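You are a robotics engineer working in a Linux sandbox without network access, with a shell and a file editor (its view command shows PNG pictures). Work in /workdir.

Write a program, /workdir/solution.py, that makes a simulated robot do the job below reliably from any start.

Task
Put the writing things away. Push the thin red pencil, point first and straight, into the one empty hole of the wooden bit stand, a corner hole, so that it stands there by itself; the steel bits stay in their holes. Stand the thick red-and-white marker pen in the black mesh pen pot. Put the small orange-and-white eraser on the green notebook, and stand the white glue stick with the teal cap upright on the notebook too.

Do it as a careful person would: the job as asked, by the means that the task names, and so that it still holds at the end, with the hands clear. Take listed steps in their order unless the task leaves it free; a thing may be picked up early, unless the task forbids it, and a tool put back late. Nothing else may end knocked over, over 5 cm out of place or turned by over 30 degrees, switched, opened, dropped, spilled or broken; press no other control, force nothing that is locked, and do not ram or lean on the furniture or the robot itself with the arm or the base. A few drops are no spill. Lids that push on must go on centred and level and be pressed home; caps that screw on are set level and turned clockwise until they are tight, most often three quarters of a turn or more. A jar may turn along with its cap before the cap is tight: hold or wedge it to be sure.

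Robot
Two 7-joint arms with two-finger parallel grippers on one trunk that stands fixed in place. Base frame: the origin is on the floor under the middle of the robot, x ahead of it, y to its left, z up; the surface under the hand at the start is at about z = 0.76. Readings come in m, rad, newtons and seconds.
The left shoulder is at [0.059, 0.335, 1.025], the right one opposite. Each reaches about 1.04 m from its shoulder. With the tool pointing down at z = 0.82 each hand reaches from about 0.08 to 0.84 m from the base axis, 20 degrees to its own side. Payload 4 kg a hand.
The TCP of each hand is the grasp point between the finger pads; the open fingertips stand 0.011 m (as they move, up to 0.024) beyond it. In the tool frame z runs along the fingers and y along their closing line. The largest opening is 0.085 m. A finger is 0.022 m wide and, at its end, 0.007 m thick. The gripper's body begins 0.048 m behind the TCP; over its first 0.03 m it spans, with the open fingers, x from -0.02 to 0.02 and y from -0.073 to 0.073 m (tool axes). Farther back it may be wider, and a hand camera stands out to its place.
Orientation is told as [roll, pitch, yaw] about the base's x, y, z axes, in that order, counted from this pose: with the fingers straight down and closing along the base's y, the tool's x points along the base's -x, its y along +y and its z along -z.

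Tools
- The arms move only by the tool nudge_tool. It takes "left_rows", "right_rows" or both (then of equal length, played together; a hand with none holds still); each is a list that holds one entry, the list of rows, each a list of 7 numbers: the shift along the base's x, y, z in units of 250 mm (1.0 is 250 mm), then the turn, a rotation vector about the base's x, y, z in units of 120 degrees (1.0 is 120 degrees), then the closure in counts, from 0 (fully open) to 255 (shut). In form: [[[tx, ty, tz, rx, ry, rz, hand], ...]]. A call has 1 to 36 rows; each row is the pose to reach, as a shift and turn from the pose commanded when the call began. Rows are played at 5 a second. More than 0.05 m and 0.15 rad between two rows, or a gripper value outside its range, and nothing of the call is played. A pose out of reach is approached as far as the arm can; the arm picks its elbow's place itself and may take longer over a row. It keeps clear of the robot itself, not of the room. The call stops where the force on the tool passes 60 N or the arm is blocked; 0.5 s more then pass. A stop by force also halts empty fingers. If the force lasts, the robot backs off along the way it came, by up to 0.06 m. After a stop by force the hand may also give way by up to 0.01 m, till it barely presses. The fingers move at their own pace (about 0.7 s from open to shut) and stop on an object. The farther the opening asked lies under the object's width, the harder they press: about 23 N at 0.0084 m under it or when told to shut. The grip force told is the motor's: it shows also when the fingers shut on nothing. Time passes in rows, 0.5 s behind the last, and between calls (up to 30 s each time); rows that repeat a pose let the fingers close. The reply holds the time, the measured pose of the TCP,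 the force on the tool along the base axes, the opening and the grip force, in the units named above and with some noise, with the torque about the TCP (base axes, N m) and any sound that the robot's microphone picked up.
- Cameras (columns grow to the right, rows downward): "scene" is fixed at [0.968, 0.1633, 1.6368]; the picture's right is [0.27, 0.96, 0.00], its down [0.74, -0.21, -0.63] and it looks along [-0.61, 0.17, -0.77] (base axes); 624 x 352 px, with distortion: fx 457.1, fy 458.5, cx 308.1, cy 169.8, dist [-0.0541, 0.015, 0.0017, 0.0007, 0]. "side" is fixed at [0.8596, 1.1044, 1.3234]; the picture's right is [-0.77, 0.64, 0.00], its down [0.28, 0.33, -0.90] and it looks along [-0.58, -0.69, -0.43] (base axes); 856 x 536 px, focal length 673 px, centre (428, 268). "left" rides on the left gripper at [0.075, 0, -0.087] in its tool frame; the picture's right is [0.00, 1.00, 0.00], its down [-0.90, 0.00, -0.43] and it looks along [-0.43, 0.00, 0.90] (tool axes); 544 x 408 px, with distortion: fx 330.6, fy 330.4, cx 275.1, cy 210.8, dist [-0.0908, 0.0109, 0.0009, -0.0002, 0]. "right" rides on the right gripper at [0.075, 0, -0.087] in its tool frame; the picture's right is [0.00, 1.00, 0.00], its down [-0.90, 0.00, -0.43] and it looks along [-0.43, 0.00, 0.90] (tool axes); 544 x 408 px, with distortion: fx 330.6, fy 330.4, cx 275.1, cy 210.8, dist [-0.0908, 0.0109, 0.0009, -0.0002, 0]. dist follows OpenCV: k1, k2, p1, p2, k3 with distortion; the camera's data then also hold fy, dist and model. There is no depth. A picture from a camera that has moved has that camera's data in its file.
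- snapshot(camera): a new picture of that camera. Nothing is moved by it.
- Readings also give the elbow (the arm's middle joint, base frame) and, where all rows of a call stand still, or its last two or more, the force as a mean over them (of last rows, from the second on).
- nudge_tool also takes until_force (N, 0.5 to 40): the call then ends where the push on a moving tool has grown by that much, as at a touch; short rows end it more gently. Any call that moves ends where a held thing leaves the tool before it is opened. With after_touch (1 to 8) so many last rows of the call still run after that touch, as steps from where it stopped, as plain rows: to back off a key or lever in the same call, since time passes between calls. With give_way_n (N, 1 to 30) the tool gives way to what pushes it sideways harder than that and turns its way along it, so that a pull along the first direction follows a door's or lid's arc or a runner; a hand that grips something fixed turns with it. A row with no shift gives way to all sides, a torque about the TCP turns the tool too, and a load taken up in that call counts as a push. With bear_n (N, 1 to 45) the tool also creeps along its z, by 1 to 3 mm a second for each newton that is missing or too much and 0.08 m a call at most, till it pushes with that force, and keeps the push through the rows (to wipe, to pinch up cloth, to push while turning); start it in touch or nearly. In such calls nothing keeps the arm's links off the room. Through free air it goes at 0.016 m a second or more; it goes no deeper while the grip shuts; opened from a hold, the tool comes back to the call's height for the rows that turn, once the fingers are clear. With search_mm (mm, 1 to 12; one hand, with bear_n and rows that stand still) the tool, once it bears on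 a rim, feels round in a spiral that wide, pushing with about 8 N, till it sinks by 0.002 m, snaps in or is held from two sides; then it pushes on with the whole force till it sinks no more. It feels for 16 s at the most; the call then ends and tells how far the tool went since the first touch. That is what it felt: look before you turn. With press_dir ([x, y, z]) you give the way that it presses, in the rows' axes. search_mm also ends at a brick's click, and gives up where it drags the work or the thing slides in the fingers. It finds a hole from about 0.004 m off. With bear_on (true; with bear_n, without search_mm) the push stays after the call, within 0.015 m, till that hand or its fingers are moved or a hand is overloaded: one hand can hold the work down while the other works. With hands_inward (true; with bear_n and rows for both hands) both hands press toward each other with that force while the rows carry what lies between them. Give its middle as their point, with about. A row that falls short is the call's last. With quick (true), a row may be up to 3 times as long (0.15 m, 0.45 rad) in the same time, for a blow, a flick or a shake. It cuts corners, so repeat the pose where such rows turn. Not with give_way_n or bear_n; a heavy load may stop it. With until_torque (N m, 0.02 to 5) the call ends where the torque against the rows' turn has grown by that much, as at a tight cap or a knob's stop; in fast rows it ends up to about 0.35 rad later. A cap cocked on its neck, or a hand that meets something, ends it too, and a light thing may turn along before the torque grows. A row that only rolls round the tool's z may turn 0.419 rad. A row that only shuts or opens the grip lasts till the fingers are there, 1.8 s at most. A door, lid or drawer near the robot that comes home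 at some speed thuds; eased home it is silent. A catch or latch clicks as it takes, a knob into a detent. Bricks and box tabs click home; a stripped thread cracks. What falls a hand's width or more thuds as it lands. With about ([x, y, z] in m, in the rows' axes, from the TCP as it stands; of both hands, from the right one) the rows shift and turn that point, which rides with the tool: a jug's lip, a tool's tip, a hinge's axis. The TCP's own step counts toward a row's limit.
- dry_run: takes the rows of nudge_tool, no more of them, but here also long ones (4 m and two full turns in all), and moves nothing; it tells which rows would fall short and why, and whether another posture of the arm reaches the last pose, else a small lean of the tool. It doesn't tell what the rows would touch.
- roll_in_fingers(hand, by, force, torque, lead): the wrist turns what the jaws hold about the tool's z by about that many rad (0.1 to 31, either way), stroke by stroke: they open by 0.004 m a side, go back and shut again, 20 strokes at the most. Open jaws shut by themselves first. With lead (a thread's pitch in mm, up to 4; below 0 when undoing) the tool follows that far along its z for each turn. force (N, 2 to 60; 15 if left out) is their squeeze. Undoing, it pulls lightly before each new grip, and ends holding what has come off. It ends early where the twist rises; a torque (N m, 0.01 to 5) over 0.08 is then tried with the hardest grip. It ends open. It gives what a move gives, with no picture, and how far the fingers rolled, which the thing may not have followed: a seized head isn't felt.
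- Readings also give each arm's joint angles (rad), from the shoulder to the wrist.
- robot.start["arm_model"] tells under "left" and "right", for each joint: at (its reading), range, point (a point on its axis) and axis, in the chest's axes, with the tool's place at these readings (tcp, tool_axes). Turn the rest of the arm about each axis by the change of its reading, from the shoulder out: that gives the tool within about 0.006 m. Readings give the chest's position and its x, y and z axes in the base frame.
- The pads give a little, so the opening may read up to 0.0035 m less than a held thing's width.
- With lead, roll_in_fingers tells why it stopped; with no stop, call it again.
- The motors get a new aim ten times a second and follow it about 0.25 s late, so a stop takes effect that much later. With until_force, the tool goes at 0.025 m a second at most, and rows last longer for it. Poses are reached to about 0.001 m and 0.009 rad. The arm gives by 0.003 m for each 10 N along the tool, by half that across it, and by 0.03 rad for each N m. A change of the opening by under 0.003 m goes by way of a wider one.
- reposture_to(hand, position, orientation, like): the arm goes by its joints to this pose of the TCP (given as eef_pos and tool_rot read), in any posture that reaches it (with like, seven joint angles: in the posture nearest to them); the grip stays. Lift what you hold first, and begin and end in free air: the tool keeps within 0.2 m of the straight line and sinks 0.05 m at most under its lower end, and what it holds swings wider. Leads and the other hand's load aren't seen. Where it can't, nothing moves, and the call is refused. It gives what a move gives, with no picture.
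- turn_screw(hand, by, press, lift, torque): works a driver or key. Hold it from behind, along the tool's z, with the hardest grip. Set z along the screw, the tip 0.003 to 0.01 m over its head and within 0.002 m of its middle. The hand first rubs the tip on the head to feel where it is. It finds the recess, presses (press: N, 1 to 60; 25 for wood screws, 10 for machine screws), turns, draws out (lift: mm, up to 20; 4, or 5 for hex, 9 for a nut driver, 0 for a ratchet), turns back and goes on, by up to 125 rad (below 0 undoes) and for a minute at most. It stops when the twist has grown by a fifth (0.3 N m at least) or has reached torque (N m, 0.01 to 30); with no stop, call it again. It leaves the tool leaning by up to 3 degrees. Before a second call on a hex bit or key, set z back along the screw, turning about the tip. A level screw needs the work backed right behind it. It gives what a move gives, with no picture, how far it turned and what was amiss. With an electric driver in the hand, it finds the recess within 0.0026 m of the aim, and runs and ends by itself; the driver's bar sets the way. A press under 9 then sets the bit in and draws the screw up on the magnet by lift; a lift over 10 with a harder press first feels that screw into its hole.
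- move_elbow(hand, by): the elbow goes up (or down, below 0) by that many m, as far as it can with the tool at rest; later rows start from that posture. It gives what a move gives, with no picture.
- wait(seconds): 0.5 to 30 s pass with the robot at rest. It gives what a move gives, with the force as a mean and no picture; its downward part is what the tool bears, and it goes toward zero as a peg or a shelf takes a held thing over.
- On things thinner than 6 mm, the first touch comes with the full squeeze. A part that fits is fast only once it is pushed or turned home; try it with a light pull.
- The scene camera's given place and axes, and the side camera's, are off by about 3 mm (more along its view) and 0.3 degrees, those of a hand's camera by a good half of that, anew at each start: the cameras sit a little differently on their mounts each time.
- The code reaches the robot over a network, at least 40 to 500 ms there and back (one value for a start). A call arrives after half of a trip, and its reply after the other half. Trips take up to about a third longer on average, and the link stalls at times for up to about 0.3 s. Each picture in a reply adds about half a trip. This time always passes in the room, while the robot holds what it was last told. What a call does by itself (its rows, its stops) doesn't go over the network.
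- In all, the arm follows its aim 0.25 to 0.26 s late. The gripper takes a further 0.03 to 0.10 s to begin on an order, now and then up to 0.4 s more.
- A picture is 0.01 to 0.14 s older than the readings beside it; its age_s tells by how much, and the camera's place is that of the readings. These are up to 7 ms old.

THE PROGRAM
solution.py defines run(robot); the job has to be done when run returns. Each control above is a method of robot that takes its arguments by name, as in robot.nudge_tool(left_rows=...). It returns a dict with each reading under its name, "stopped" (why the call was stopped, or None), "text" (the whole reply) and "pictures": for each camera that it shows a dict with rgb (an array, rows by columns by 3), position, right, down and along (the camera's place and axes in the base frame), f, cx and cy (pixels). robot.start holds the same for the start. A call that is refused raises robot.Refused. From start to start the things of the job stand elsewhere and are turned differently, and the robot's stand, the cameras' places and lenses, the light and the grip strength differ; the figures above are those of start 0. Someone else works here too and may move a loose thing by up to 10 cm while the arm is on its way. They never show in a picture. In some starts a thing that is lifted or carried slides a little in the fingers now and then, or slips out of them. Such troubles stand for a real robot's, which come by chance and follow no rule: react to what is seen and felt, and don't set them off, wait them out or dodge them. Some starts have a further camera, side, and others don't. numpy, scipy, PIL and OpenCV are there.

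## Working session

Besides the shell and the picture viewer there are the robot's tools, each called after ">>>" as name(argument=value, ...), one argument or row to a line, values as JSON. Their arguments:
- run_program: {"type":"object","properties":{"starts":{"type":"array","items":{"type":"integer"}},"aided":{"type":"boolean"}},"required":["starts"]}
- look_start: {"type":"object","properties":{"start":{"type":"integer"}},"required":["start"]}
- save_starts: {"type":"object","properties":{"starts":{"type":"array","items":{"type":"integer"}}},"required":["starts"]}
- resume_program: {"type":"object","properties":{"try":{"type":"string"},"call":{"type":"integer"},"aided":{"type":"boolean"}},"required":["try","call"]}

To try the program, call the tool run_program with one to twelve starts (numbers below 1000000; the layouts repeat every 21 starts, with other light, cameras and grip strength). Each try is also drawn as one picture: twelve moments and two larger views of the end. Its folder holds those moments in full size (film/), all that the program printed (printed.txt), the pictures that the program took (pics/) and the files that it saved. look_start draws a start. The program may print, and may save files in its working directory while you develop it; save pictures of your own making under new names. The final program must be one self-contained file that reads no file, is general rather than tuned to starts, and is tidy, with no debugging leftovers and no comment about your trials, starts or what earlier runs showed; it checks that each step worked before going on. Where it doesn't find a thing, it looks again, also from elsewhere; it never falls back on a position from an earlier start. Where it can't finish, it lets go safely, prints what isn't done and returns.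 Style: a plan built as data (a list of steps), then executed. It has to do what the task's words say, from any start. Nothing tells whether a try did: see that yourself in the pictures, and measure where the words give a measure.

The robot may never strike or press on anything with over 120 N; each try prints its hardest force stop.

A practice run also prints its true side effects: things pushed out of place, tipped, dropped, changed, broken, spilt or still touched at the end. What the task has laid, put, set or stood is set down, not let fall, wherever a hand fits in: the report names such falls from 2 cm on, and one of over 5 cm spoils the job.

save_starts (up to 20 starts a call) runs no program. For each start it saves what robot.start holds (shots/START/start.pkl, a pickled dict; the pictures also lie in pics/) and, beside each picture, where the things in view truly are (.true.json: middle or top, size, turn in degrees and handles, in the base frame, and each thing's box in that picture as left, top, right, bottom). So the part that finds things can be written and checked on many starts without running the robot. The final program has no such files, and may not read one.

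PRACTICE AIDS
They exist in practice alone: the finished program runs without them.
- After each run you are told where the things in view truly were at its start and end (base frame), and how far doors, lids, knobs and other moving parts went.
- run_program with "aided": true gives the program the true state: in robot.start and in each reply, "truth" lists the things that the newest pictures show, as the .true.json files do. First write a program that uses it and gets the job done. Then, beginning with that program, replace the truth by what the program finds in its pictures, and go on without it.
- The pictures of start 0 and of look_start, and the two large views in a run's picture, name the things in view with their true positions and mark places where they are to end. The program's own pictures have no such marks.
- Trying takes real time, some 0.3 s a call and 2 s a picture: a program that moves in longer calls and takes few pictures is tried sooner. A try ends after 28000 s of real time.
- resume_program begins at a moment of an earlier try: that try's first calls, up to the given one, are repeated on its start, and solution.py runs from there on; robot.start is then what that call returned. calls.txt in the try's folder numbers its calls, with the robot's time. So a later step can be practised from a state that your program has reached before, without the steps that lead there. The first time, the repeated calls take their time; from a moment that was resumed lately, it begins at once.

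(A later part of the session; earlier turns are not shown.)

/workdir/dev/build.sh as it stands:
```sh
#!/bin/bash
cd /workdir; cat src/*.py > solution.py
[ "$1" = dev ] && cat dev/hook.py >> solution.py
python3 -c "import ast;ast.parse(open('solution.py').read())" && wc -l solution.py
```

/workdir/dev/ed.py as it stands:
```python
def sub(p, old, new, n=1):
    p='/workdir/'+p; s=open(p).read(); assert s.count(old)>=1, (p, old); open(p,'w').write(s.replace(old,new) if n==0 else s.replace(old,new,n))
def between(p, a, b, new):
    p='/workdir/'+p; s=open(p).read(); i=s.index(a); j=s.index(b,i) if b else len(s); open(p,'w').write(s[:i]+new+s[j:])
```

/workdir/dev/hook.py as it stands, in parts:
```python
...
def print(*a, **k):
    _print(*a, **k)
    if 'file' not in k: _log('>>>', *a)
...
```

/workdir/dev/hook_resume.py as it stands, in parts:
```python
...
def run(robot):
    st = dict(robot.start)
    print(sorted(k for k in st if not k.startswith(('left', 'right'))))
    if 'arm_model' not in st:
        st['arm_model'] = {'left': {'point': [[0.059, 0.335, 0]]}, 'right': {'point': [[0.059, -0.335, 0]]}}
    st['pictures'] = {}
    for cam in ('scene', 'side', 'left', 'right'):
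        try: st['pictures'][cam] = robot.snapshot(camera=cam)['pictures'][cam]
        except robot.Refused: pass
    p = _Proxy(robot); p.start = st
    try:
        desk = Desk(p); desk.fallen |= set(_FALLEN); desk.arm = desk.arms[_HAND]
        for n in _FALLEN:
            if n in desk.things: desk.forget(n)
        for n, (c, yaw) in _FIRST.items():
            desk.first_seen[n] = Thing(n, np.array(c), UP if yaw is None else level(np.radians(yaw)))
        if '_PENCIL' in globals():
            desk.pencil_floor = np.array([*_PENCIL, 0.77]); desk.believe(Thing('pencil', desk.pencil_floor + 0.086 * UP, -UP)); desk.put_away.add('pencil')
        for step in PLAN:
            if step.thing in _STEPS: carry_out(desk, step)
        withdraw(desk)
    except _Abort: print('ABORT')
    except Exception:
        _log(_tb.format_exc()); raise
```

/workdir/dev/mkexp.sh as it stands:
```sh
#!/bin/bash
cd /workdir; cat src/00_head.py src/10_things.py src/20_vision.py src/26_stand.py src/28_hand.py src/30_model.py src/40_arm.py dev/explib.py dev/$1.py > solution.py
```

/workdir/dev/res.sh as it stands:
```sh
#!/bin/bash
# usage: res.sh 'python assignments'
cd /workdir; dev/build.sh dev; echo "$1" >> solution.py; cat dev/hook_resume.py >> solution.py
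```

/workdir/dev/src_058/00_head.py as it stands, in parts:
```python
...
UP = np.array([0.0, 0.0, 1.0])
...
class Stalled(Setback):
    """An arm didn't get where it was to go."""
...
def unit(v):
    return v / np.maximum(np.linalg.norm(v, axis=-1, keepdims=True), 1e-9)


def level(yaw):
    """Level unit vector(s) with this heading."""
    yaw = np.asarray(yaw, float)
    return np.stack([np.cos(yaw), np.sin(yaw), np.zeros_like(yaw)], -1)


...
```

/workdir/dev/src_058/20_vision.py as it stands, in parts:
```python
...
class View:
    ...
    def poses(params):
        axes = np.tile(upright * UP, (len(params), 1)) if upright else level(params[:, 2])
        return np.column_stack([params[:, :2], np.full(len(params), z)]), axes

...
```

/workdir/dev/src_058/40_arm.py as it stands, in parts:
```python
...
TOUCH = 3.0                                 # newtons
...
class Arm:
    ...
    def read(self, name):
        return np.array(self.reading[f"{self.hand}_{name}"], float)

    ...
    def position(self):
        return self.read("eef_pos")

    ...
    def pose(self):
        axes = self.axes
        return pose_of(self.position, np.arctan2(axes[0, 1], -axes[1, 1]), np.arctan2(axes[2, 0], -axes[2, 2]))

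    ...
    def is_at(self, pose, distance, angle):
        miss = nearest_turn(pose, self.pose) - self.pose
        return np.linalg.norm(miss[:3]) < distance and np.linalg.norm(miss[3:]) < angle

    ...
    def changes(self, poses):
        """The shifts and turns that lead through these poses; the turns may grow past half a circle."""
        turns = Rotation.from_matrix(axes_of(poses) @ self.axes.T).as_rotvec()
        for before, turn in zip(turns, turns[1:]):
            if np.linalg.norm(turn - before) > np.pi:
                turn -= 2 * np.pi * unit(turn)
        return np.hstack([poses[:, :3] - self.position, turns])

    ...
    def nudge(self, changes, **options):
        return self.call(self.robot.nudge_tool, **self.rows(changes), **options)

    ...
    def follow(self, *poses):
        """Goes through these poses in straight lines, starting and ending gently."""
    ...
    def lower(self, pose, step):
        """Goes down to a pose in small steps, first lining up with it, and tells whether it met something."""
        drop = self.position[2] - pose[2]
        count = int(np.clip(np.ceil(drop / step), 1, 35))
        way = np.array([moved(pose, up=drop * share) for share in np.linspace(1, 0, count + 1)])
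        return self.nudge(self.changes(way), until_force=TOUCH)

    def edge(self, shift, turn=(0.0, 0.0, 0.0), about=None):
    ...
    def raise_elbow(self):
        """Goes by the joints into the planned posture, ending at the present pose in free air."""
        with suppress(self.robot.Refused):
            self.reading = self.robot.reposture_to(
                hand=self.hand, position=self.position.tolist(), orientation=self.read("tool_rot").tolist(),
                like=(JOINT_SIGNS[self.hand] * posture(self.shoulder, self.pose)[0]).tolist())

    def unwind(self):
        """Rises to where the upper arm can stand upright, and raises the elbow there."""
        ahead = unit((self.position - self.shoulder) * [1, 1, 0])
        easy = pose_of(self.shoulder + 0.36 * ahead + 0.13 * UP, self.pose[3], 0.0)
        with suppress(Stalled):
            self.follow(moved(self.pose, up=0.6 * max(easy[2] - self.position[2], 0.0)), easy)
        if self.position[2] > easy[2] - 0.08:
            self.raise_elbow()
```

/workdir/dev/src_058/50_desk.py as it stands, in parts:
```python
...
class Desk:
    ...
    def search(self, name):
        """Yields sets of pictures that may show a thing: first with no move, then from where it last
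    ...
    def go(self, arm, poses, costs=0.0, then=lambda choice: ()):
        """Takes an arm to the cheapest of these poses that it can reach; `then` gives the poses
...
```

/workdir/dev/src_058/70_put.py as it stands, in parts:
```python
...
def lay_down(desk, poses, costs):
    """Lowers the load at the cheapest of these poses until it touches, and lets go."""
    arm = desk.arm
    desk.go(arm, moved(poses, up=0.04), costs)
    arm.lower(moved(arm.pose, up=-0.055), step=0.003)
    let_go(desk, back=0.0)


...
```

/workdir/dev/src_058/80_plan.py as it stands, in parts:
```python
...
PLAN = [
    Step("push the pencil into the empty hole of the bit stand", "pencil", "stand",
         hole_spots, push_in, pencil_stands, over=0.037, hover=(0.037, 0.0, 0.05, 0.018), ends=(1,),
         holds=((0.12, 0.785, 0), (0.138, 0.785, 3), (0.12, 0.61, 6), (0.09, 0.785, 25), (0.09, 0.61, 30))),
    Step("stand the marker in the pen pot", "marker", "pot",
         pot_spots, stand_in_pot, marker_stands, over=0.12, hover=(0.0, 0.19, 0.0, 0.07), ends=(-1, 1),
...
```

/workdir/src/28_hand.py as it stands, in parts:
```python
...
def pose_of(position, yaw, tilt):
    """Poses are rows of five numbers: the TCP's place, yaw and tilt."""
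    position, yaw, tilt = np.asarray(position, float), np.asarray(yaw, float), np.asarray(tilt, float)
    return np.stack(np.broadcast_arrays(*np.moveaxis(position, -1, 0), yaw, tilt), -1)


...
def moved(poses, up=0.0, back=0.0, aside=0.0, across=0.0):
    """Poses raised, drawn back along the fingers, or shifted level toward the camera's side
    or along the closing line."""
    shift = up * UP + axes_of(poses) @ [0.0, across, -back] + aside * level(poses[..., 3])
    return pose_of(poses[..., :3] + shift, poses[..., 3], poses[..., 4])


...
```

```bash
cd /workdir && sed -n 70,175p runs/059_start236/calls.txt | cut -c1-200; grep -n "no way\|REFUS\|efused" runs/059_start236/log.txt | head -40 | cut -c1-260
```

```text
70 122.7 s snapshot
71 125.0 s nudge_tool
72 126.4 s nudge_tool
73 128.0 s nudge_tool
74 128.7 s dry_run
75 131.5 s nudge_tool
76 131.7 s snapshot
77 132.7 s dry_run
78 134.8 s nudge_tool
79 137.5 s nudge_tool
80 139.1 s nudge_tool
81 141.1 s nudge_tool
82 141.3 s snapshot
83 142.6 s dry_run
84 147.2 s nudge_tool
85 147.5 s snapshot
86 148.7 s dry_run
87 150.9 s nudge_tool
88 151.2 s snapshot
89 155.4 s nudge_tool
90 156.8 s nudge_tool
91 158.4 s nudge_tool
92 159.1 s dry_run
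93 161.9 s nudge_tool
94 162.9 s dry_run
95 163.6 s dry_run
96 164.3 s dry_run
97 164.9 s dry_run
98 165.7 s dry_run
99 167.3 s nudge_tool
100 168.3 s dry_run
101 169.0 s dry_run
102 169.8 s dry_run
103 170.5 s dry_run
104 171.2 s dry_run
105 174.2 s nudge_tool
106 178.3 s nudge_tool
107 179.5 s nudge_tool
108 181.1 s nudge_tool
109 182.2 s dry_run
110 184.3 s nudge_tool
111 184.6 s snapshot
112 185.9 s dry_run
113 188.1 s nudge_tool
114 188.4 s snapshot
115 192.5 s nudge_tool
116 193.9 s nudge_tool
117 195.4 s nudge_tool
118 196.2 s dry_run
119 199.0 s nudge_tool
120 200.0 s dry_run
121 200.7 s dry_run
122 201.4 s dry_run
123 202.1 s dry_run
124 202.8 s dry_run
125 204.4 s nudge_tool
126 205.4 s dry_run
127 206.1 s dry_run
128 206.8 s dry_run
129 207.5 s dry_run
130 208.2 s dry_run
131 211.7 s nudge_tool
132 215.9 s nudge_tool
133 217.0 s nudge_tool
134 218.6 s nudge_tool
135 219.6 s dry_run
136 221.6 s nudge_tool
137 221.9 s snapshot
138 223.1 s dry_run
139 225.3 s nudge_tool
140 225.6 s snapshot
141 229.7 s nudge_tool
142 231.1 s nudge_tool
143 232.6 s nudge_tool
144 233.4 s dry_run
145 236.2 s nudge_tool
146 237.2 s dry_run
147 237.8 s dry_run
148 238.5 s dry_run
149 239.1 s dry_run
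150 239.8 s dry_run
151 241.4 s nudge_tool
152 242.4 s dry_run
153 243.1 s dry_run
154 243.8 s dry_run
155 244.6 s dry_run
156 245.2 s dry_run
157 248.6 s nudge_tool
158 252.8 s nudge_tool
159 253.9 s nudge_tool
160 255.5 s nudge_tool
161 256.5 s dry_run
162 258.5 s nudge_tool
163 258.8 s snapshot
164 260.1 s dry_run
165 262.1 s nudge_tool
166 262.3 s snapshot
167 266.4 s nudge_tool
168 267.8 s nudge_tool
169 269.4 s nudge_tool
170 270.1 s dry_run
171 272.9 s nudge_tool
172 273.9 s dry_run
173 274.5 s dry_run
174 275.2 s dry_run
175 275.9 s dry_run
165:#94 reposture_to REFUSED it found no way there; nothing moved
174:>>>   the left arm finds no way there
178:#100 reposture_to REFUSED it found no way there; nothing moved
187:>>>   the left arm finds no way there
211:#120 reposture_to REFUSED it found no way there; nothing moved
220:>>>   the left arm finds no way there
224:#126 reposture_to REFUSED it found no way there; nothing moved
233:>>>   the left arm finds no way there
258:#146 reposture_to REFUSED it found no way there; nothing moved
267:>>>   the left arm finds no way there
271:#152 reposture_to REFUSED it found no way there; nothing moved
280:>>>   the left arm finds no way there
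305:#172 reposture_to REFUSED it found no way there; nothing moved
314:>>>   the left arm finds no way there
318:#178 reposture_to REFUSED it found no way there; nothing moved
327:>>>   the left arm finds no way there
```

```bash
cd /workdir && cat dev/hook.py; grep -l "finds no way" runs/05[0-9]_start*/printed.txt | xargs -I{} sh -c 'echo {} $(grep -c "finds no way" {})'; grep -c "reposture" runs/05[3-9]_start*/calls.txt | grep -v ":0"
```

```text
# ======== DEV HOOK ========
import time as _time, traceback as _tb, pickle as _pk
_LIMIT = 520
class _Abort(Exception): pass
_LOG = open("log.txt", "w")
_T = {}
_N = {'pencil':'pencil','marker pen':'marker','glue stick':'glue','eraser':'eraser','notebook':'notebook','bit stand':'stand','pen pot':'pot'}
def _log(*a):
    print(*a, file=_LOG); _LOG.flush()
def _f(v, k=3): return '[' + ' '.join(f'{x:.{k}f}' for x in np.ravel(v)) + ']'
class _Proxy:
    def __init__(s, r):
        s._r = r; s.start = r.start; s.Refused = r.Refused; s.n = 0; s.t = 0; s.last = {}; s.desk = None; s.truth(r.start, True)
    def truth(s, reply, quiet=False):
        for t in reply.get('truth', []):
            if 'hole' in t['name']: _T['hole'] = t
            n = _N.get(t['name'])
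            if n:
                o = _T.get(n); _T[n] = t
                if o and (np.linalg.norm(np.array(o['centre']) - t['centre']) > 0.0025):
                    _log(f"      TRUTH {n} {_f(o['centre'])} -> {_f(t['centre'])} yaw {o['yaw']}->{t['yaw']} tilt {t.get('tilt')} z {t.get('foot_top_z')}")
    def __getattr__(s, name):
        def call(**kw):
            s.n += 1
            try: r = getattr(s._r, name)(**kw)
            except s.Refused as e:
                _log(f'#{s.n} {name} REFUSED {e}'); s.n -= 1; raise
            if name == 'snapshot':
                _log(f"#{s.n} snap {kw['camera']}"); s.truth(r)
                p = dict(r['pictures'][kw['camera']]); p['rgb'] = cv2.imencode('.png', np.asarray(p['rgb'], np.uint8))[1]
                _pk.dump(dict(picture=p, camera=kw['camera'], truth=dict(_T), reading=s.last.get(kw['camera']), load=s.desk and s.desk.arm and s.desk.arm.load and vars(s.desk.arm.load)), open(f'v{s.n:03d}.pkl', 'wb'))
            elif name == 'dry_run':
                if 'fall short' in r['text']: _log(f"#{s.n} dry {r['text'][:330]!r}")
            else:
                h = kw.get('hand') or ('left' if 'left_rows' in kw else 'right'); rows = kw.get(h + '_rows', [[]])[0]
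                s.last[h] = {k: v for k, v in r.items() if k.startswith(h)}
                if r['time_s'] > _LIMIT: raise _Abort()
                R = Rotation.from_euler('xyz', r[h + '_tool_rot']).as_matrix() @ TOOL_AT_REST
                _log(f"#{s.n} t{r['time_s']} {name[:5]} {h[0]} n{len(rows)}{' uf' if 'until_force' in kw else ''} p{_f(r[h+'_eef_pos'],4)} y{np.degrees(np.arctan2(R[0,1],-R[1,1])):.0f} t{np.degrees(np.arctan2(R[2,0],-R[2,2])):.0f} w{r[h+'_width']} f{_f(r[h+'_force'],1)} q{_f(r[h+'_joint angles'][2:],1)}"
                     + (f" STOP {r['stopped'][:110]}" if r['stopped'] else '') + ''.join(f' {k}={r[k]}' for k in r if 'sound' in k or 'hear' in k))
            return r
        return call
def _err(t):
    n = t.name
    if n not in _T: return ''
    d = t.centre - _T[n]['centre']; y = np.degrees(t.yaw) - _T[n]['yaw'] + (90 if n == 'notebook' else 0)
    y = (y + 90) % 180 - 90 if n in ('notebook', 'stand') else (y + 180) % 360 - 180
    return f"err {_f(d*1e3,0)}" + ('' if t.upright else f' {y:.1f}')
_believe = Desk.believe
def _b(s, t, sure=False):
    _log(f"    see {t.name} {t.score:.2f} {_f(t.centre[:2])}{' up' if t.upright else ''}{' EDGE' if t.on_edge else ''} {_err(t)}"); _believe(s, t, sure)
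Desk.believe = _b
def _wrap(name, show):
    f = globals()[name]
    def g(*a, **k):
        t0 = _time.process_time(); r = f(*a, **k); _log(f'    {name} {show(r, *a)} cpu {_time.process_time()-t0:.1f}'); return r
    globals()[name] = g
_wrap('best_grip', lambda r, *a: f'{r[0].hand} {_f(r[0].pose,2)} w{r[0].load.width} cost {r[1]:.1f}')
_wrap('best_route', lambda r, *a: f'to {_f(a[1],2)} cost {r[1]:.1f}')
_wrap('emptiness', lambda r, v, h: f"{_f(r,2)} true {np.argmin([apart(p,_T['hole']['top']) for p in h]) if 'hole' in _T else ''}")
_wrap('centre_hole', lambda r, v, h: f"{r[1]:.2f} shift {_f((r[0]-h)[:2]*1e3,1)} err {_f((r[0]-_T['hole']['top'])[:2]*1e3,1) if 'hole' in _T else ''}")
#, lambda r, v, t, ax: f"{_f(r,4)} shift {_f((r-t)*1e3,1)} true {_T.get('pencil',{}).get('centre')} {_T.get('pencil',{}).get('tilt')} {_T.get('pencil',{}).get('foot_top_z')}")
_wrap('find_in_hole', lambda r, *a: f'{r.score:.2f} lean {_f(-r.axis[:2],3)} {_err(r)}')
_wrap('find_in_pot', lambda r, *a: f'{r.score:.2f} {_f(r.axis,2)} {_err(r)}')
_wrap('lay_anew', lambda r, *a: 'LAID ANEW')
_look = Desk.look_again
def _la(s, name, *a, **k):
    old = s.things[name].centre; sight = s.sight; got = []
    def spy(view, n, near=None):
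        f = sight(view, n, near)
        if n == name: got.append((f, view))
        return f
    s.sight = spy
    try: r = _look(s, name, *a, **k)
    finally: del s.sight
    if not r:
        f, v = got[0]; _log(f'    LOST {name}', f and f'{f.score:.2f} shows {v.shows(outline_of(f)):.2f} {_err(f)}')
    return r
Desk.look_again = _la
_init = Desk.__init__
def _i(s, robot):
    robot.desk = s; s.arm = None; _init(s, robot)
Desk.__init__ = _i
_wrap('paint_ends', lambda r, *a: f'{_f(np.array(r)*1e3,2)}')
_upd = PencilWatch.update
def _u(s, view):
    _upd(s, view); a = s.arm; d = -(a.axes @ a.load.down); t = _T.get('pencil'); h = _T.get('hole')
    _log(f"    WATCH lean {_f(np.degrees(d[:2]),2)} tip {_f(a.in_room(a.load.foot),4)} centre {_f(a.in_room(a.load.centre),4)} true {t and (t['centre'], t['yaw'], t.get('foot_top_z'))} hole {h and h['top']}")
PencilWatch.update = _u
_print = print
def print(*a, **k):
    _print(*a, **k)
    if 'file' not in k: _log('>>>', *a)
_run = run
def run(robot):
    try: _run(_Proxy(robot))
    except _Abort: print('ABORT')
    except Exception:
        _log(_tb.format_exc()); raise
runs/059_start236/printed.txt 8
runs/053_start213/calls.txt:1
runs/053_start217/calls.txt:1
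runs/053_start219/calls.txt:1
runs/053_start220/calls.txt:1
runs/056_start224/calls.txt:1
runs/056_start228/calls.txt:1
runs/056_start233/calls.txt:1
runs/056_start234/calls.txt:1
runs/057_start230/calls.txt:1
runs/059_start235/calls.txt:1
runs/059_start236/calls.txt:1
runs/059_start240/calls.txt:1
runs/059_start242/calls.txt:1
```

```bash
cd /workdir && sed -n 120,200p runs/059_start236/log.txt | cut -c1-330; sed -n 325,400p runs/059_start236/log.txt | cut -c1-260; grep -n "repos" runs/05[3-9]_start*/log.txt | grep -v 236 | cut -c1-220
```

```text
    best_grip left [0.44 0.93 0.79 1.96 0.30] w0.022 cost 4.7 cpu 0.4
    best_route to [0.48 0.85 0.90 1.96 0.45] cost 4.3 cpu 0.4
#66 t118.9 nudge l n18 p[0.4788 0.8514 0.9048] y112 t26 w0.0476 f[-0.5 -0.5 0.4] q[-0.3 1.1 0.7 1.2 -1.6]
#67 snap left
    see eraser 1.00 [0.439 0.936] err [1 -0 0] -0.1
    best_grip left [0.44 0.93 0.79 1.95 0.30] w0.022 cost 4.7 cpu 0.3
    best_route to [0.44 0.93 0.81 1.95 0.30] cost 0.9 cpu 0.4
#69 t122.4 nudge l n6 p[0.4406 0.9326 0.8075] y112 t17 w0.0476 f[-0.6 0.2 -0.8] q[-0.4 0.9 0.7 1.1 -1.4]
#70 snap left
    see eraser 0.91 [0.438 0.938] err [-0 2 0] -1.6
    best_grip left [0.44 0.94 0.79 1.93 0.30] w0.022 cost 4.7 cpu 0.3
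#71 t125.0 nudge l n5 uf p[0.4375 0.9363 0.7869] y110 t17 w0.0476 f[0.4 0.2 -0.1] q[-0.4 0.9 0.7 1.1 -1.3]
#72 t126.4 nudge l n1 p[0.4374 0.9364 0.7873] y110 t17 w0.022 f[-0.4 0.1 0.4] q[-0.4 0.9 0.7 1.1 -1.3]
#73 t128.0 nudge l n4 p[0.4375 0.9362 0.8277] y110 t17 w0.022 f[0.2 -0.7 -0.4] q[-0.4 0.8 0.7 1.2 -1.3]
    best_route to [0.50 0.72 1.01 1.15 0.30] cost 2.2 cpu 0.4
#75 t131.5 nudge l n10 p[0.5016 0.7154 1.0123] y66 t17 w0.022 f[0.4 -0.2 -0.3] q[-0.7 1.3 0.6 1.2 -0.9]
#76 snap left
      TRUTH eraser [0.438 0.936 0.766] -> [0.501 0.715 0.991] yaw -68.0->-114.0 tilt 0 z [0.985, 0.997]
    see notebook 0.88 [0.543 0.715] err [0 -2 0] 1.3
    best_route to [0.52 0.77 0.83 1.17 0.30] cost 1.3 cpu 0.4
#78 t134.8 nudge l n7 p[0.5201 0.7680 0.8296] y67 t17 w0.022 f[-0.2 0.1 -0.1] q[-0.6 1.4 0.8 0.8 -1.0]
#79 t137.5 nudge l n15 uf p[0.5200 0.7681 0.8042] y67 t17 w0.022 f[0.6 0.4 0.8] q[-0.5 1.4 0.9 0.8 -1.1] STOP stopped in row 9 (left hand): the force on the tool changed by as much as was asked; the commanded pose now li
    see eraser 1.00 [0.520 0.769] err [19 54 -208] 1.1
#80 t139.1 nudge l n1 p[0.5199 0.7680 0.8042] y67 t17 w0.0421 f[0.1 -0.3 0.1] q[-0.5 1.4 0.9 0.8 -1.1]
#81 t141.1 nudge l n6 p[0.5099 0.7455 0.9120] y67 t17 w0.0421 f[1.1 -0.5 0.5] q[-0.6 1.4 0.7 0.9 -1.0]
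#82 snap left
      TRUTH eraser [0.501 0.715 0.991] -> [0.520 0.768 0.779] yaw -114.0->-113.0 tilt 0 z [0.773, 0.785]
    see eraser 1.00 [0.519 0.769] err [-1 1 -0] 0.3
    best_grip left [0.30 0.14 0.83 -0.52 0.00] w0.025 cost 3.7 cpu 0.4
    best_route to [0.29 0.15 1.01 -0.52 0.00] cost 4.3 cpu 0.3
#84 t147.2 nudge l n18 p[0.2893 0.1503 1.0125] y-30 t-0 w0.051 f[-0.2 0.3 0.7] q[-2.2 1.9 -0.0 1.2 -0.0]
#85 snap left
    see glue 0.87 [0.299 0.144] up err [-1 2 0]
    best_grip left [0.30 0.14 0.83 -1.05 0.00] w0.025 cost 3.7 cpu 0.4
    best_route to [0.30 0.14 0.89 -1.05 0.00] cost 1.0 cpu 0.3
#87 t150.9 nudge l n7 p[0.2998 0.1436 0.8950] y-60 t0 w0.051 f[0.4 0.1 0.1] q[-2.3 2.2 -0.3 0.8 0.8]
#88 snap left
    see glue 0.93 [0.300 0.141] up err [0 -1 0]
    best_grip left [0.30 0.14 0.83 -1.05 0.00] w0.025 cost 3.7 cpu 0.4
#89 t155.4 nudge l n14 uf p[0.3003 0.1421 0.8337] y-60 t-0 w0.0508 f[-0.3 -0.9 0.7] q[-2.5 2.2 -0.5 0.6 1.0]
#90 t156.8 nudge l n1 p[0.3002 0.1420 0.8341] y-60 t-0 w0.0246 f[0.2 0.9 -0.3] q[-2.4 2.2 -0.5 0.6 1.0]
#91 t158.4 nudge l n4 p[0.2997 0.1419 0.8740] y-60 t-0 w0.0246 f[-0.4 -0.2 -0.1] q[-2.4 2.2 -0.4 0.7 0.9]
    best_route to [0.51 0.69 1.05 -1.71 -0.01] cost 7.4 cpu 0.4
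#92 dry 'left hand would fall short: row 21, 22, 23, 24, 25, 26, 27, 28, 29, 30, 31, 32, 33, 34, 35, 36 (row 21: joint 1 at its end (1 is at the shoulder); short by 0.016 m and 0.035 rad; another posture of the arm reaches the last pose)'
#93 t161.9 nudge l n10 p[0.3436 0.1081 1.1560] y-60 t-0 w0.0246 f[0.5 0.0 -0.8] q[-2.3 1.4 -0.1 1.7 0.6]
#94 reposture_to REFUSED it found no way there; nothing moved
    best_route to [0.51 0.69 1.05 -1.71 -0.01] cost 9.1 cpu 0.4
#94 dry 'left hand would fall short: row 25, 26, 27, 28, 29, 30, 31, 32, 33, 34, 35, 36 (row 25: joint 1 at its end (1 is at the shoulder); short by 0.02 m and 0.035 rad; another posture of the arm reaches the last pose)'
    best_route to [0.51 0.69 1.05 0.65 -0.01] cost 9.3 cpu 0.4
#95 dry 'left hand would fall short: row 24, 25, 26, 27, 28, 29, 30, 31, 32, 33, 34, 35, 36 (row 24: joint 1 at its end (1 is at the shoulder); short by 0.016 m and 0.035 rad; another posture of the arm reaches the last pose)'
    best_route to [0.51 0.69 1.05 -0.92 -0.01] cost 9.2 cpu 0.4
#96 dry 'left hand would fall short: row 24, 25, 26, 27, 28, 29, 30, 31, 32, 33, 34, 35, 36 (row 24: joint 1 at its end (1 is at the shoulder); short by 0.023 m and 0.017 rad; another posture of the arm reaches the last pose)'
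    best_route to [0.51 0.69 1.05 -0.13 -0.01] cost 9.2 cpu 0.4
#97 dry 'left hand would fall short: row 23, 24, 25, 26, 27, 28, 29, 30, 31, 32, 33, 34, 35, 36 (row 23: joint 1 at its end (1 is at the shoulder); short by 0.009 m and 0.017 rad; another posture of the arm reaches the last pose)'
>>>   the left arm finds no way there
    best_route to [0.51 0.69 1.05 1.44 -0.01] cost 10.8 cpu 0.4
#98 dry 'left hand would fall short: row 20, 21, 22, 23, 24, 25, 26, 27, 28, 29, 30, 31, 32, 33, 34, 35, 36 (row 20: joint 1 at its end (1 is at the shoulder); short by 0.007 m and 0.035 rad; another posture of the arm reaches the last pose)'
#99 t167.3 nudge l n4 p[0.3440 0.1076 1.1545] y-60 t-0 w0.0246 f[-0.4 0.8 -0.3] q[-2.3 1.4 -0.1 1.7 0.6]
#100 reposture_to REFUSED it found no way there; nothing moved
    best_route to [0.51 0.69 1.05 1.44 -0.01] cost 10.7 cpu 0.4
#100 dry 'left hand would fall short: row 20, 21, 22, 23, 24, 25, 26, 27, 28, 29, 30, 31, 32, 33, 34, 35, 36 (row 20: joint 1 at its end (1 is at the shoulder); short by 0.007 m and 0.052 rad; another posture of the arm reaches the last pose)'
    best_route to [0.51 0.69 1.05 2.22 -0.01] cost 12.8 cpu 0.5
#101 dry 'left hand would fall short: row 24, 25, 26, 27, 28, 29, 30, 31, 32, 33, 34, 35, 36 (row 24: joint 1 at its end (1 is at the shoulder); short by 0.015 m and 0.105 rad; another posture of the arm reaches the last pose)'
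    best_route to [0.51 0.69 1.05 -2.49 -0.01] cost 12.2 cpu 0.5
#102 dry 'left hand would fall short: row 22, 23, 24, 25, 26, 27, 28, 29, 30, 31, 32, 33, 34, 35, 36 (row 22: joint 1, 7 at its end (1 is at the shoulder); short by 0.011 m and 0.035 rad; another posture of the arm reaches the last pose)'
    best_route to [0.51 0.69 1.05 3.01 -0.01] cost 14.4 cpu 0.4
#103 dry 'left hand would fall short: row 20, 21, 22, 23, 24, 25, 26, 27, 28, 29, 30, 31, 32, 33, 34, 35, 36 (row 20: joint 1 at its end (1 is at the shoulder); short by 0.005 m and 0.07 rad; another posture of the arm reaches the last pose)'
>>>   the left arm finds no way there
    best_route to [0.30 0.14 0.87 -1.05 -0.01] cost 5.8 cpu 0.5
#105 t174.2 nudge l n11 p[0.3019 0.1425 0.8726] y-60 t-0 w0.0246 f[-0.6 -0.3 -0.5] q[-2.3 2.2 -0.4 0.7 0.9]
#106 t178.3 nudge l n20 uf p[0.3015 0.1428 0.8340] y-60 t-0 w0.0246 f[-0.4 1.1 0.6] q[-2.4 2.2 -0.5 0.6 1.0] STOP stopped in row 17 (left hand): the force on the tool changed by as much as was asked; the commanded pose now l
    see glue 1.00 [0.302 0.142] up err [2 0 0]
#107 t179.5 nudge l n1 p[0.3012 0.1431 0.8340] y-60 t-0 w0.0451 f[-0.1 -0.6 0.0] q[-2.4 2.2 -0.5 0.6 1.0]
#108 t181.1 nudge l n4 p[0.3017 0.1433 0.8642] y-60 t-0 w0.0451 f[0.9 0.1 0.0] q[-2.3 2.2 -0.4 0.7 0.9]
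    best_grip left [0.30 0.14 0.83 -1.05 0.00] w0.025 cost 3.7 cpu 0.5
    best_route to [0.29 0.16 1.01 -1.05 0.00] cost 1.0 cpu 0.3
#110 t184.3 nudge l n7 p[0.2940 0.1557 1.0129] y-60 t0 w0.0512 f[0.7 -0.2 0.4] q[-2.2 1.9 -0.0 1.2 0.5]
#111 snap left
    see glue 0.89 [0.301 0.145] up err [-0 2 0]
    best_grip left [0.30 0.14 0.83 -1.57 0.00] w0.025 cost 3.7 cpu 0.5
    best_route to [0.30 0.14 0.89 -1.57 0.00] cost 1.0 cpu 0.3
    best_route to [0.51 0.67 1.05 3.27 -0.00] cost 18.6 cpu 0.5
#181 dry 'left hand would fall short: row 24, 25, 26, 27, 28, 29, 30, 31, 32, 33, 34, 35, 36 (row 24: joint 1 at its end (1 is at the shoulder); short by 0.005 m and 0.087 rad; another posture of the arm reaches the last pose)'
>>>   the left arm finds no way there
    best_route to [0.37 0.60 0.88 3.14 -0.00] cost 19.5 cpu 0.4
#183 t286.2 nudge l n17 p[0.4091 0.3073 0.9833] y-45 t-7 w0.0245 f[0.2 -0.6 -0.1] q[-2.0 1.8 -0.3 1.3 1.1]
#184 t290.3 nudge l n16 p[0.3858 0.4416 0.9523] y75 t-1 w0.0245 f[-1.0 -0.7 -0.2] q[-1.5 1.9 -0.8 1.4 -0.0]
#185 t294.4 nudge l n16 p[0.3730 0.5963 0.8769] y180 t-0 w0.0245 f[0.6 -0.6 1.0] q[-1.6 1.9 -1.1 1.4 -1.4]
#186 t295.8 nudge l n20 uf p[0.3717 0.5956 0.8739] y180 t-0 w0.0245 f[-0.2 -0.8 -0.7] q[-1.5 1.9 -1.1 1.5 -1.4]
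    see glue 1.00 [0.371 0.596] up err [68 453 38]
#187 t297.0 nudge l n1 p[0.3717 0.5957 0.8738] y-180 t-0 w0.0453 f[0.1 0.4 -0.4] q[-1.5 1.9 -1.1 1.5 -1.4]
#188 t298.6 nudge l n4 p[0.3713 0.5954 0.9035] y-180 t-0 w0.0453 f[0.3 -0.9 0.3] q[-1.5 1.8 -1.0 1.5 -1.4]
    best_grip left [0.37 0.60 0.87 -3.14 0.00] w0.025 cost 1.6 cpu 0.5
    best_route to [0.35 0.60 1.05 -3.14 -0.20] cost 1.0 cpu 0.3
#190 t301.7 nudge l n6 p[0.3456 0.5948 1.0510] y180 t-11 w0.0514 f[0.0 0.2 -0.1] q[-1.3 1.7 -0.9 1.6 -1.4]
#191 snap left
      TRUTH glue [0.303 0.143 0.808] -> [0.375 0.599 0.808] yaw -19.0->-19.0 tilt 0 z [0.76, 0.857]
    see glue 0.87 [0.375 0.599] up err [-0 -0 0]
    best_grip left [0.37 0.60 0.83 2.62 0.00] w0.025 cost 1.6 cpu 0.4
    best_route to [0.37 0.60 0.89 2.62 0.00] cost 1.2 cpu 0.3
#192 dry 'left hand would fall short: row 22, 29, 30, 31, 32, 33, 34, 35, 36 (row 22: joint 1 at its end (1 is at the shoulder); short by 0.007 m and 0.017 rad; another posture of the arm reaches the last pose)'
#193 t305.2 nudge l n6 p[0.3232 0.5760 1.1556] y180 t0 w0.0514 f[-0.3 0.7 -0.4] q[-1.4 1.4 -0.5 1.8 -1.7]
#194 t311.7 repos l n0 p[0.3227 0.5759 1.1554] y180 t-0 w0.0514 f[-0.7 0.3 -0.1] q[0.0 1.4 0.0 1.6 -2.4]
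    best_route to [0.37 0.60 0.89 2.62 0.00] cost 1.8 cpu 0.3
#196 t314.9 nudge l n9 p[0.3742 0.5979 0.8941] y150 t0 w0.0514 f[-0.3 1.2 0.3] q[-0.0 1.9 0.0 0.9 -1.9]
#197 snap left
    see glue 0.91 [0.374 0.599] up err [-1 -0 0]
    best_grip left [0.37 0.60 0.83 2.62 0.00] w0.025 cost 1.6 cpu 0.5
#198 t319.2 nudge l n13 uf p[0.3750 0.6000 0.8348] y150 t0 w0.0514 f[0.6 -0.7 0.8] q[-0.0 1.9 0.0 0.7 -1.9]
#199 t320.6 nudge l n1 p[0.3750 0.6000 0.8353] y150 t0 w0.0247 f[-0.1 -0.7 -0.1] q[-0.0 1.9 0.0 0.7 -1.9]
#200 t322.2 nudge l n4 p[0.3744 0.5996 0.8744] y150 t0 w0.0247 f[-0.9 -0.2 -0.6] q[-0.0 1.9 0.0 0.8 -1.9]
    best_route to [0.51 0.67 1.05 1.96 0.00] cost 1.9 cpu 0.4
#202 t325.3 nudge l n8 p[0.5078 0.6694 1.0497] y112 t0 w0.0247 f[-0.6 0.2 0.0] q[-0.2 1.0 0.1 1.6 -1.4]
#203 snap left
      TRUTH glue [0.375 0.599 0.808] -> [0.508 0.669 1.023] yaw -19.0->-56.0 tilt 1 z [0.974, 1.072]
    see notebook 0.92 [0.542 0.714] err [-1 -3 0] 1.1
    best_route to [0.51 0.67 0.90 1.96 0.00] cost 1.1 cpu 0.4
#205 t328.6 nudge l n7 p[0.5047 0.6675 0.8975] y112 t0 w0.0247 f[-1.0 0.6 0.2] q[-0.2 1.3 0.1 1.1 -1.4]
#206 t332.5 nudge l n20 uf p[0.5065 0.6694 0.8481] y112 t0 w0.0247 f[-0.2 -0.1 -0.2] q[-0.2 1.4 0.1 1.0 -1.4] STOP stopped in row 16 (left hand): the force on the tool changed by as much as was asked; the commanded pose now l
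    see glue 1.00 [0.506 0.670] up err [-2 1 -202]
#207 t333.9 nudge l n1 p[0.5065 0.6695 0.8481] y112 t0 w0.0448 f[0.2 0.4 0.6] q[-0.2 1.4 0.1 1.0 -1.4]
#208 t335.9 nudge l n6 p[0.5075 0.6679 0.9583] y112 t0 w0.0444 f[-0.5 0.0 -1.3] q[-0.2 1.2 0.1 1.3 -1.4]
#209 snap left
      TRUTH glue [0.508 0.669 1.023] -> [0.507 0.669 0.821] yaw -56.0->-57.0 tilt 0 z [0.773, 0.87]
    see glue 0.96 [0.507 0.669] up err [-0 0 0]
    best_route to [0.23 0.78 1.05 1.05 0.00] cost 2.1 cpu 0.3
#211 t339.8 nudge l n10 p[0.2296 0.7806 1.0539] y61 t0 w0.0444 f[0.0 -1.1 0.9] q[-0.4 1.3 0.2 1.4 0.0]
#212 snap scene
#213 snap side
    find_in_hole 0.86 lean [0.039 0.076] err [4 -1 0] cpu 0.0
    see pencil 0.86 [0.465 0.482] up err [4 -1 0]
    find_in_pot 0.82 [-0.00 -0.06 -1.00] err [4 -6 1] cpu 0.0
    see marker 0.82 [0.458 0.158] up err [0 -4 1]
    see eraser 0.95 [0.525 0.768] err [5 0 -0] -0.8
    see glue 0.97 [0.511 0.667] up err [4 -2 0]
runs/053_start213/log.txt:10:#1 t6.6 repos r n0 p[0.3937 -0.2385 1.1355] y-180 t-0 w0.0853 f[0.4 0.3 0.7] q[-0.1 1.5 0.0 1.6 2.9]
runs/053_start217/log.txt:8:#1 t4.7 repos l n0 p[0.4479 0.3074 1.1143] y180 t0 w0.0852 f[-0.3 -0.2 -0.8] q[-0.2 1.4 0.0 1.5 3.1]
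runs/053_start219/log.txt:11:#1 t5.0 repos l n0 p[0.4034 0.2210 1.1761] y180 t-0 w0.0854 f[-0.7 0.2 -0.9] q[-0.1 1.3 0.0 1.7 2.8]
runs/053_start220/log.txt:11:#1 t6.0 repos r n0 p[0.3979 -0.2299 1.1354] y-180 t0 w0.0853 f[-0.1 0.7 -0.2] q[-0.1 1.5 0.0 1.6 2.9]
runs/056_start224/log.txt:10:#1 t5.7 repos l n0 p[0.3969 0.2337 1.1406] y180 t0 w0.0852 f[-0.1 0.2 0.4] q[-0.1 1.5 0.0 1.6 2.9]
runs/056_start228/log.txt:10:#1 t5.7 repos r n0 p[0.4114 -0.2038 1.1101] y180 t0 w0.0852 f[-0.6 0.1 -0.7] q[-0.1 1.5 0.0 1.5 2.8]
runs/056_start233/log.txt:10:#1 t19.7 repos l n0 p[0.4430 0.3143 1.1182] y-180 t0 w0.0851 f[0.3 0.2 0.2] q[-0.2 1.4 0.0 1.5 3.1]
runs/056_start234/log.txt:9:#1 t4.8 repos r n0 p[0.4047 -0.2183 1.0941] y-180 t0 w0.0854 f[-0.6 -0.4 -0.7] q[-0.0 1.6 0.0 1.4 2.8]
runs/057_start230/log.txt:87:#45 t200.2 repos r n0 p[0.3707 -0.1501 1.1538] y-21 t0 w0.0621 f[0.4 0.6 -0.3] q[-0.0 1.4 -0.0 1.6 -0.9]
runs/059_start235/log.txt:10:#1 t5.1 repos r n0 p[0.4204 -0.1859 1.0726] y180 t-0 w0.0851 f[-0.3 -0.4 0.0] q[-0.0 1.6 0.0 1.4 2.8]
runs/059_start240/log.txt:11:#1 t5.2 repos l n0 p[0.4426 0.3165 1.1051] y-180 t0 w0.085 f[-0.3 -0.9 -0.8] q[-0.3 1.5 0.0 1.5 3.1]
runs/059_start242/log.txt:9:#1 t5.7 repos l n0 p[0.4244 0.4620 1.1406] y180 t-0 w0.0852 f[0.6 -0.9 -0.8] q[0.0 1.4 -0.0 1.6 -2.8]
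```

```bash
cd /workdir && python3 - <<'E'
import glob,re
for f in sorted(glob.glob('runs/05[369]_start*/log.txt')):
    m=0; n=0
    for l in open(f):
        g=re.search(r' q\[(\S+) ',l)
        if g and 'nudge' in l:
            m=max(m,abs(float(g.group(1))))
    t=open(f).read()
    print(f.split('/')[1], m, t.count('fall short'), end=' | ')
E
echo; grep -n "def moved" -A12 src/28_hand.py; grep -n "def pose_of" -A8 src/28_hand.py; cat dev/ed.py; sed -n 1,30p runs/059_start236/printed.txt
```

```text
053_start206 1.5 0 | 053_start208 1.1 0 | 053_start213 1.5 0 | 053_start214 1.1 0 | 053_start215 2.0 0 | 053_start216 1.5 0 | 053_start217 1.1 0 | 053_start218 1.2 0 | 053_start219 1.4 0 | 053_start220 1.6 0 | 053_start221 1.2 0 | 053_start222 1.4 0 | 056_start223 1.6 0 | 056_start224 1.3 0 | 056_start225 1.2 0 | 056_start226 1.3 0 | 056_start227 1.1 0 | 056_start228 1.4 0 | 056_start229 1.5 0 | 056_start230 1.3 0 | 056_start231 1.1 0 | 056_start232 1.1 0 | 056_start233 1.3 0 | 056_start234 1.5 0 | 059_start235 1.1 0 | 059_start236 2.6 41 | 059_start237 1.3 0 | 059_start238 1.0 0 | 059_start239 1.2 0 | 059_start240 1.2 0 | 059_start241 1.4 0 | 059_start242 1.5 0 | 059_start243 1.2 0 | 059_start244 1.4 0 | 059_start245 1.0 0 | 059_start246 1.4 0 | 
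62:def moved(poses, up=0.0, back=0.0, aside=0.0, across=0.0):
63-    """Poses raised, drawn back along the fingers, or shifted level toward the camera's side
64-    or along the closing line."""
65-    shift = up * UP + axes_of(poses) @ [0.0, across, -back] + aside * level(poses[..., 3])
66-    return pose_of(poses[..., :3] + shift, poses[..., 3], poses[..., 4])
67-
68-
69-def looking_at(point, yaw, tilt, distance):
70-    """The pose(s) from which the hand's camera sees a point clear of the fingers."""
71-    return pose_with(CAMERA + distance * CLEAR_SIGHT, point, yaw, tilt)
72-
73-
74-@dataclass
47:def pose_of(position, yaw, tilt):
48-    """Poses are rows of five numbers: the TCP's place, yaw and tilt."""
49-    position, yaw, tilt = np.asarray(position, float), np.asarray(yaw, float), np.asarray(tilt, float)
50-    return np.stack(np.broadcast_arrays(*np.moveaxis(position, -1, 0), yaw, tilt), -1)
51-
52-
53-def axes_of(poses):
54-    return tool_frame(poses[..., 3], poses[..., 4])
55-
def sub(p, old, new, n=1):
    p='/workdir/'+p; s=open(p).read(); assert s.count(old)>=1, (p, old); open(p,'w').write(s.replace(old,new) if n==0 else s.replace(old,new,n))
def between(p, a, b, new):
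    p='/workdir/'+p; s=open(p).read(); i=s.index(a); j=s.index(b,i) if b else len(s); open(p,'w').write(s[:i]+new+s[j:])
  the left arm finds no way there
  the left arm finds no way there
  the left arm finds no way there
  the left arm finds no way there
  the left arm finds no way there
  the left arm finds no way there
  the left arm finds no way there
  the left arm finds no way there
```

```bash
cd /workdir && python3 - <<'E'
import sys; sys.path.insert(0,'dev')
from ed import *
sub('src/40_arm.py','''        return self.nudge(self.changes(way), until_force=TOUCH)
''','''        touched = self.nudge(self.changes(way), until_force=TOUCH)
        if not touched and not self.is_at(pose, 0.008, 0.05):
            raise Stalled(f"the {self.hand} arm fell short on its way down")
        return touched
''')
between('src/40_arm.py','    def unwind(self):',None,'''    def unwind(self):
        """Rises to where the upper arm can stand upright and raises the elbow there;
        if the arm can't, it tries again farther from the trunk."""
        ahead = unit((self.position - self.shoulder) * [1, 1, 0])
        for way in ahead, level(0.0), level(np.copysign(0.6, self.shoulder[1])):
            easy = pose_of(self.shoulder + 0.36 * way + 0.13 * UP, self.pose[3], 0.0)
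            with suppress(Stalled):
                self.follow(moved(self.pose, up=0.6 * max(easy[2] - self.position[2], 0.0)), easy)
            if self.position[2] > easy[2] - 0.08:
                self.raise_elbow()
            if not self.twisted:
                return
''')
sub('src/70_put.py','''    desk.go(arm, moved(poses, up=0.04), costs)
''','''    desk.go(arm, moved(poses, up=0.04), costs, then=lambda choice: [poses[choice]])
''')
E
dev/res.sh '_FALLEN=[]; _HAND="left"; _STEPS=["glue"]; _PENCIL=(0.461,0.483); _FIRST={}'; tail -30 runs/059_start236/printed.txt | head -0; grep -n "pencil" runs/059_start236/log.txt | tail -3
```

```text
2047 solution.py
78:    see pencil 1.00 [0.461 0.481] up err [-0 -2 1]
88:    see pencil 1.00 [0.460 0.483] up err [-1 -0 1]
374:    see pencil 0.86 [0.465 0.482] up err [4 -1 0]
```

>>> resume_program(
  try="059_start236",
  call=82,
  aided=true,
)

```text
start 236: the program ran to its end; ended at 185 s after 27 calls; force stops 0; side effects: none; picture: runs/060_start236/film.png
truly, at the start (base frame, m): pencil middle [0.37, 0.4, 0.764], turned -90.0 degrees; stand hole for the size eight star bit top [0.457, 0.478, 0.77], turned -90.0 degrees; marker pen middle [0.37, 0.6, 0.769], turned -90.0 degrees; pen pot middle [0.458, 0.158, 0.809], turned 9.0 degrees; eraser middle [0.438, 0.936, 0.766], turned -68.0 degrees; notebook middle [0.543, 0.717, 0.766], turned -9.0 degrees; glue stick middle [0.3, 0.142, 0.808], turned 18.0 degrees; right slotted screw middle [0.634, 0.214, 0.777], turned -84.0 degrees; left slotted screw middle [0.631, 0.238, 0.777], turned -84.0 degrees; size ten star bit middle [0.457, 0.454, 0.783], turned 0.0 degrees; size fifteen star bit middle [0.457, 0.43, 0.783], turned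 0.0 degrees; size twenty star bit middle [0.457, 0.406, 0.783], turned 0.0 degrees; small cross bit middle [0.457, 0.382, 0.783], turned 0.0 degrees; right cross screw middle [0.629, 0.262, 0.777], turned -84.0 degrees; screw test block middle [0.63, 0.25, 0.77], turned -84.0 degrees; two and a half millimetre hex bit middle [0.483, 0.454, 0.783], turned 0.0 degrees
truly, at the end (base frame, m): pencil middle [0.461, 0.483, 0.856], turned -121.0 degrees; stand hole for the size eight star bit top [0.458, 0.479, 0.77], turned -91.0 degrees; marker pen middle [0.458, 0.162, 0.831], turned -64.0 degrees; pen pot middle [0.458, 0.158, 0.809], turned 9.0 degrees; eraser middle [0.52, 0.768, 0.779], turned -113.0 degrees; notebook middle [0.543, 0.717, 0.766], turned -9.0 degrees; glue stick middle [0.535, 0.693, 0.821], turned 115.0 degrees
['arm_model', 'chest axes', 'chest position', 'pictures', 'stopped', 'taken', 'text', 'time_s', 'truth']
```

```bash
cd /workdir && cut -c1-240 runs/060_start236/log.txt
```

```text
>>> ['arm_model', 'chest axes', 'chest position', 'pictures', 'stopped', 'taken', 'text', 'time_s', 'truth']
    see eraser 1.00 [0.519 0.767] err [-1 -1 -13] 1.6
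    see pencil 0.75 [0.406 0.561] err [-55 78 -92] 64.6
    see marker 0.83 [0.458 0.163] up err [0 1 -3]
    see glue 0.93 [0.306 0.138] up err [6 -4 0]
    see notebook 0.98 [0.552 0.715] err [9 -2 0] 1.3
    see stand 0.93 [0.475 0.427] 
    see pot 0.93 [0.462 0.152] up err [4 -6 0]
    see pencil 1.00 [0.461 0.483] up err [0 0 0]
    best_route to [0.41 0.18 1.01 -0.52 0.20] cost 3.9 cpu 0.3
#2 t149.8 nudge l n17 p[0.4152 0.1795 1.0083] y-30 t11 w0.0852 f[-0.2 -0.3 0.3] q[-1.4 1.9 0.5 1.0 -0.3]
#3 snap left
    see pot 0.68 [0.458 0.160] up err [0 2 0]
    see stand 0.93 [0.469 0.429] 
    best_grip left [0.31 0.14 0.83 -1.05 0.00] w0.025 cost 3.6 cpu 0.4
    best_route to [0.30 0.15 1.01 -1.05 0.00] cost 1.1 cpu 0.3
#5 t153.6 nudge l n7 p[0.2965 0.1513 1.0142] y-60 t0 w0.051 f[0.7 0.5 -0.9] q[-1.6 1.9 0.4 1.3 -0.1]
#6 snap left
    see glue 0.91 [0.299 0.144] up err [-1 2 0]
    see stand 0.90 [0.467 0.430] err [-4 -1 0] 1.2
    see pot 0.46 [0.454 0.160] up err [-4 2 0]
    best_grip left [0.30 0.14 0.83 -1.57 0.00] w0.025 cost 3.7 cpu 0.4
    best_route to [0.30 0.14 0.89 -1.57 0.00] cost 1.0 cpu 0.3
#8 t157.5 nudge l n7 p[0.2999 0.1440 0.8929] y-90 t-0 w0.051 f[0.8 0.7 0.2] q[-1.4 2.2 0.8 1.0 0.1]
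#9 snap left
    see glue 0.94 [0.300 0.141] up err [0 -1 0]
    best_grip left [0.30 0.14 0.83 -1.57 0.00] w0.025 cost 3.7 cpu 0.4
#10 t161.8 nudge l n13 uf p[0.3007 0.1412 0.8353] y-90 t0 w0.051 f[-0.3 -0.7 0.4] q[-1.2 2.2 0.9 0.8 -0.1]
#11 t163.2 nudge l n1 p[0.3007 0.1411 0.8353] y-90 t0 w0.0251 f[-0.5 -0.1 0.5] q[-1.2 2.2 0.9 0.8 -0.1]
#12 t164.8 nudge l n4 p[0.3010 0.1422 0.8760] y-90 t0 w0.0251 f[-0.4 -0.1 0.5] q[-1.3 2.2 0.8 1.0 0.0]
    best_route to [0.55 0.69 1.05 0.13 0.00] cost 10.1 cpu 0.4
#14 t170.3 nudge l n20 p[0.5477 0.6890 1.0467] y7 t0 w0.0251 f[0.4 -0.2 -0.4] q[-1.1 0.7 0.8 1.8 0.2]
#15 snap left
      TRUTH glue [0.300 0.142 0.808] -> [0.547 0.689 1.020] yaw 18.0->115.0 tilt 0 z [0.972, 1.069]
    see notebook 0.95 [0.540 0.718] err [-3 1 0] 0.2
    best_route to [0.54 0.69 0.90 0.11 0.00] cost 1.4 cpu 0.4
#17 t173.7 nudge l n7 p[0.5365 0.6941 0.8989] y6 t0 w0.0251 f[-0.2 -0.3 -0.6] q[-1.1 1.1 0.9 1.5 0.0]
#18 t177.6 nudge l n20 uf p[0.5357 0.6931 0.8482] y6 t0 w0.0251 f[-0.5 -0.7 -0.1] q[-1.1 1.2 0.9 1.4 0.0] STOP stopped in row 16 (left hand): the force on the tool changed by as much as was asked; the commanded pose now l
    see glue 1.00 [0.535 0.693] up err [-12 4 -199]
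#19 t179.0 nudge l n1 p[0.5357 0.6931 0.8482] y6 t0 w0.0456 f[0.0 0.6 0.4] q[-1.1 1.2 0.9 1.4 0.0]
#20 t181.0 nudge l n6 p[0.5355 0.6932 0.9587] y6 t0 w0.0452 f[-0.1 1.2 -0.8] q[-1.1 1.0 0.8 1.6 0.1]
#21 snap left
      TRUTH glue [0.547 0.689 1.020] -> [0.535 0.693 0.821] yaw 115.0->115.0 tilt 0 z [0.773, 0.87]
    see glue 0.95 [0.534 0.694] up err [-1 1 0]
    best_route to [0.23 0.78 1.05 -0.79 0.00] cost 2.2 cpu 0.3
#23 t185.2 nudge l n11 p[0.2299 0.7795 1.0535] y-45 t0 w0.0452 f[-0.9 -0.2 -0.1] q[-1.5 1.3 0.9 1.7 1.3]
```

```bash
cd /workdir && python3 - <<'E'
import sys; sys.path.insert(0,'dev')
from ed import *
sub('dev/hook_resume.py',"        for step in PLAN:\n","        if '_EXTRA' in globals(): exec(_EXTRA)\n        for step in PLAN:\n")
E
dev/res.sh '_FALLEN=[]; _HAND="left"; _STEPS=["glue"]; _PENCIL=(0.461,0.483); _FIRST={"glue":([0.3,0.142,0.808],None)}; _EXTRA="""
desk.forget("glue"); a=desk.arm; a.opening=0.0
a.load=Load("glue",np.array([0,0,0.026]),np.array([0,0,-1.]),np.array([0,0,1.]),0.0246)
desk.taken_with["glue"]=Grip(moved(a.pose,up=-0.04),a.load,0.0,hand="left")
_fetch=fetch
globals()["fetch"]=lambda d,s,f=_fetch: None if d.arm.load else f(d,s)
"""'
```

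```text
2047 solution.py
```

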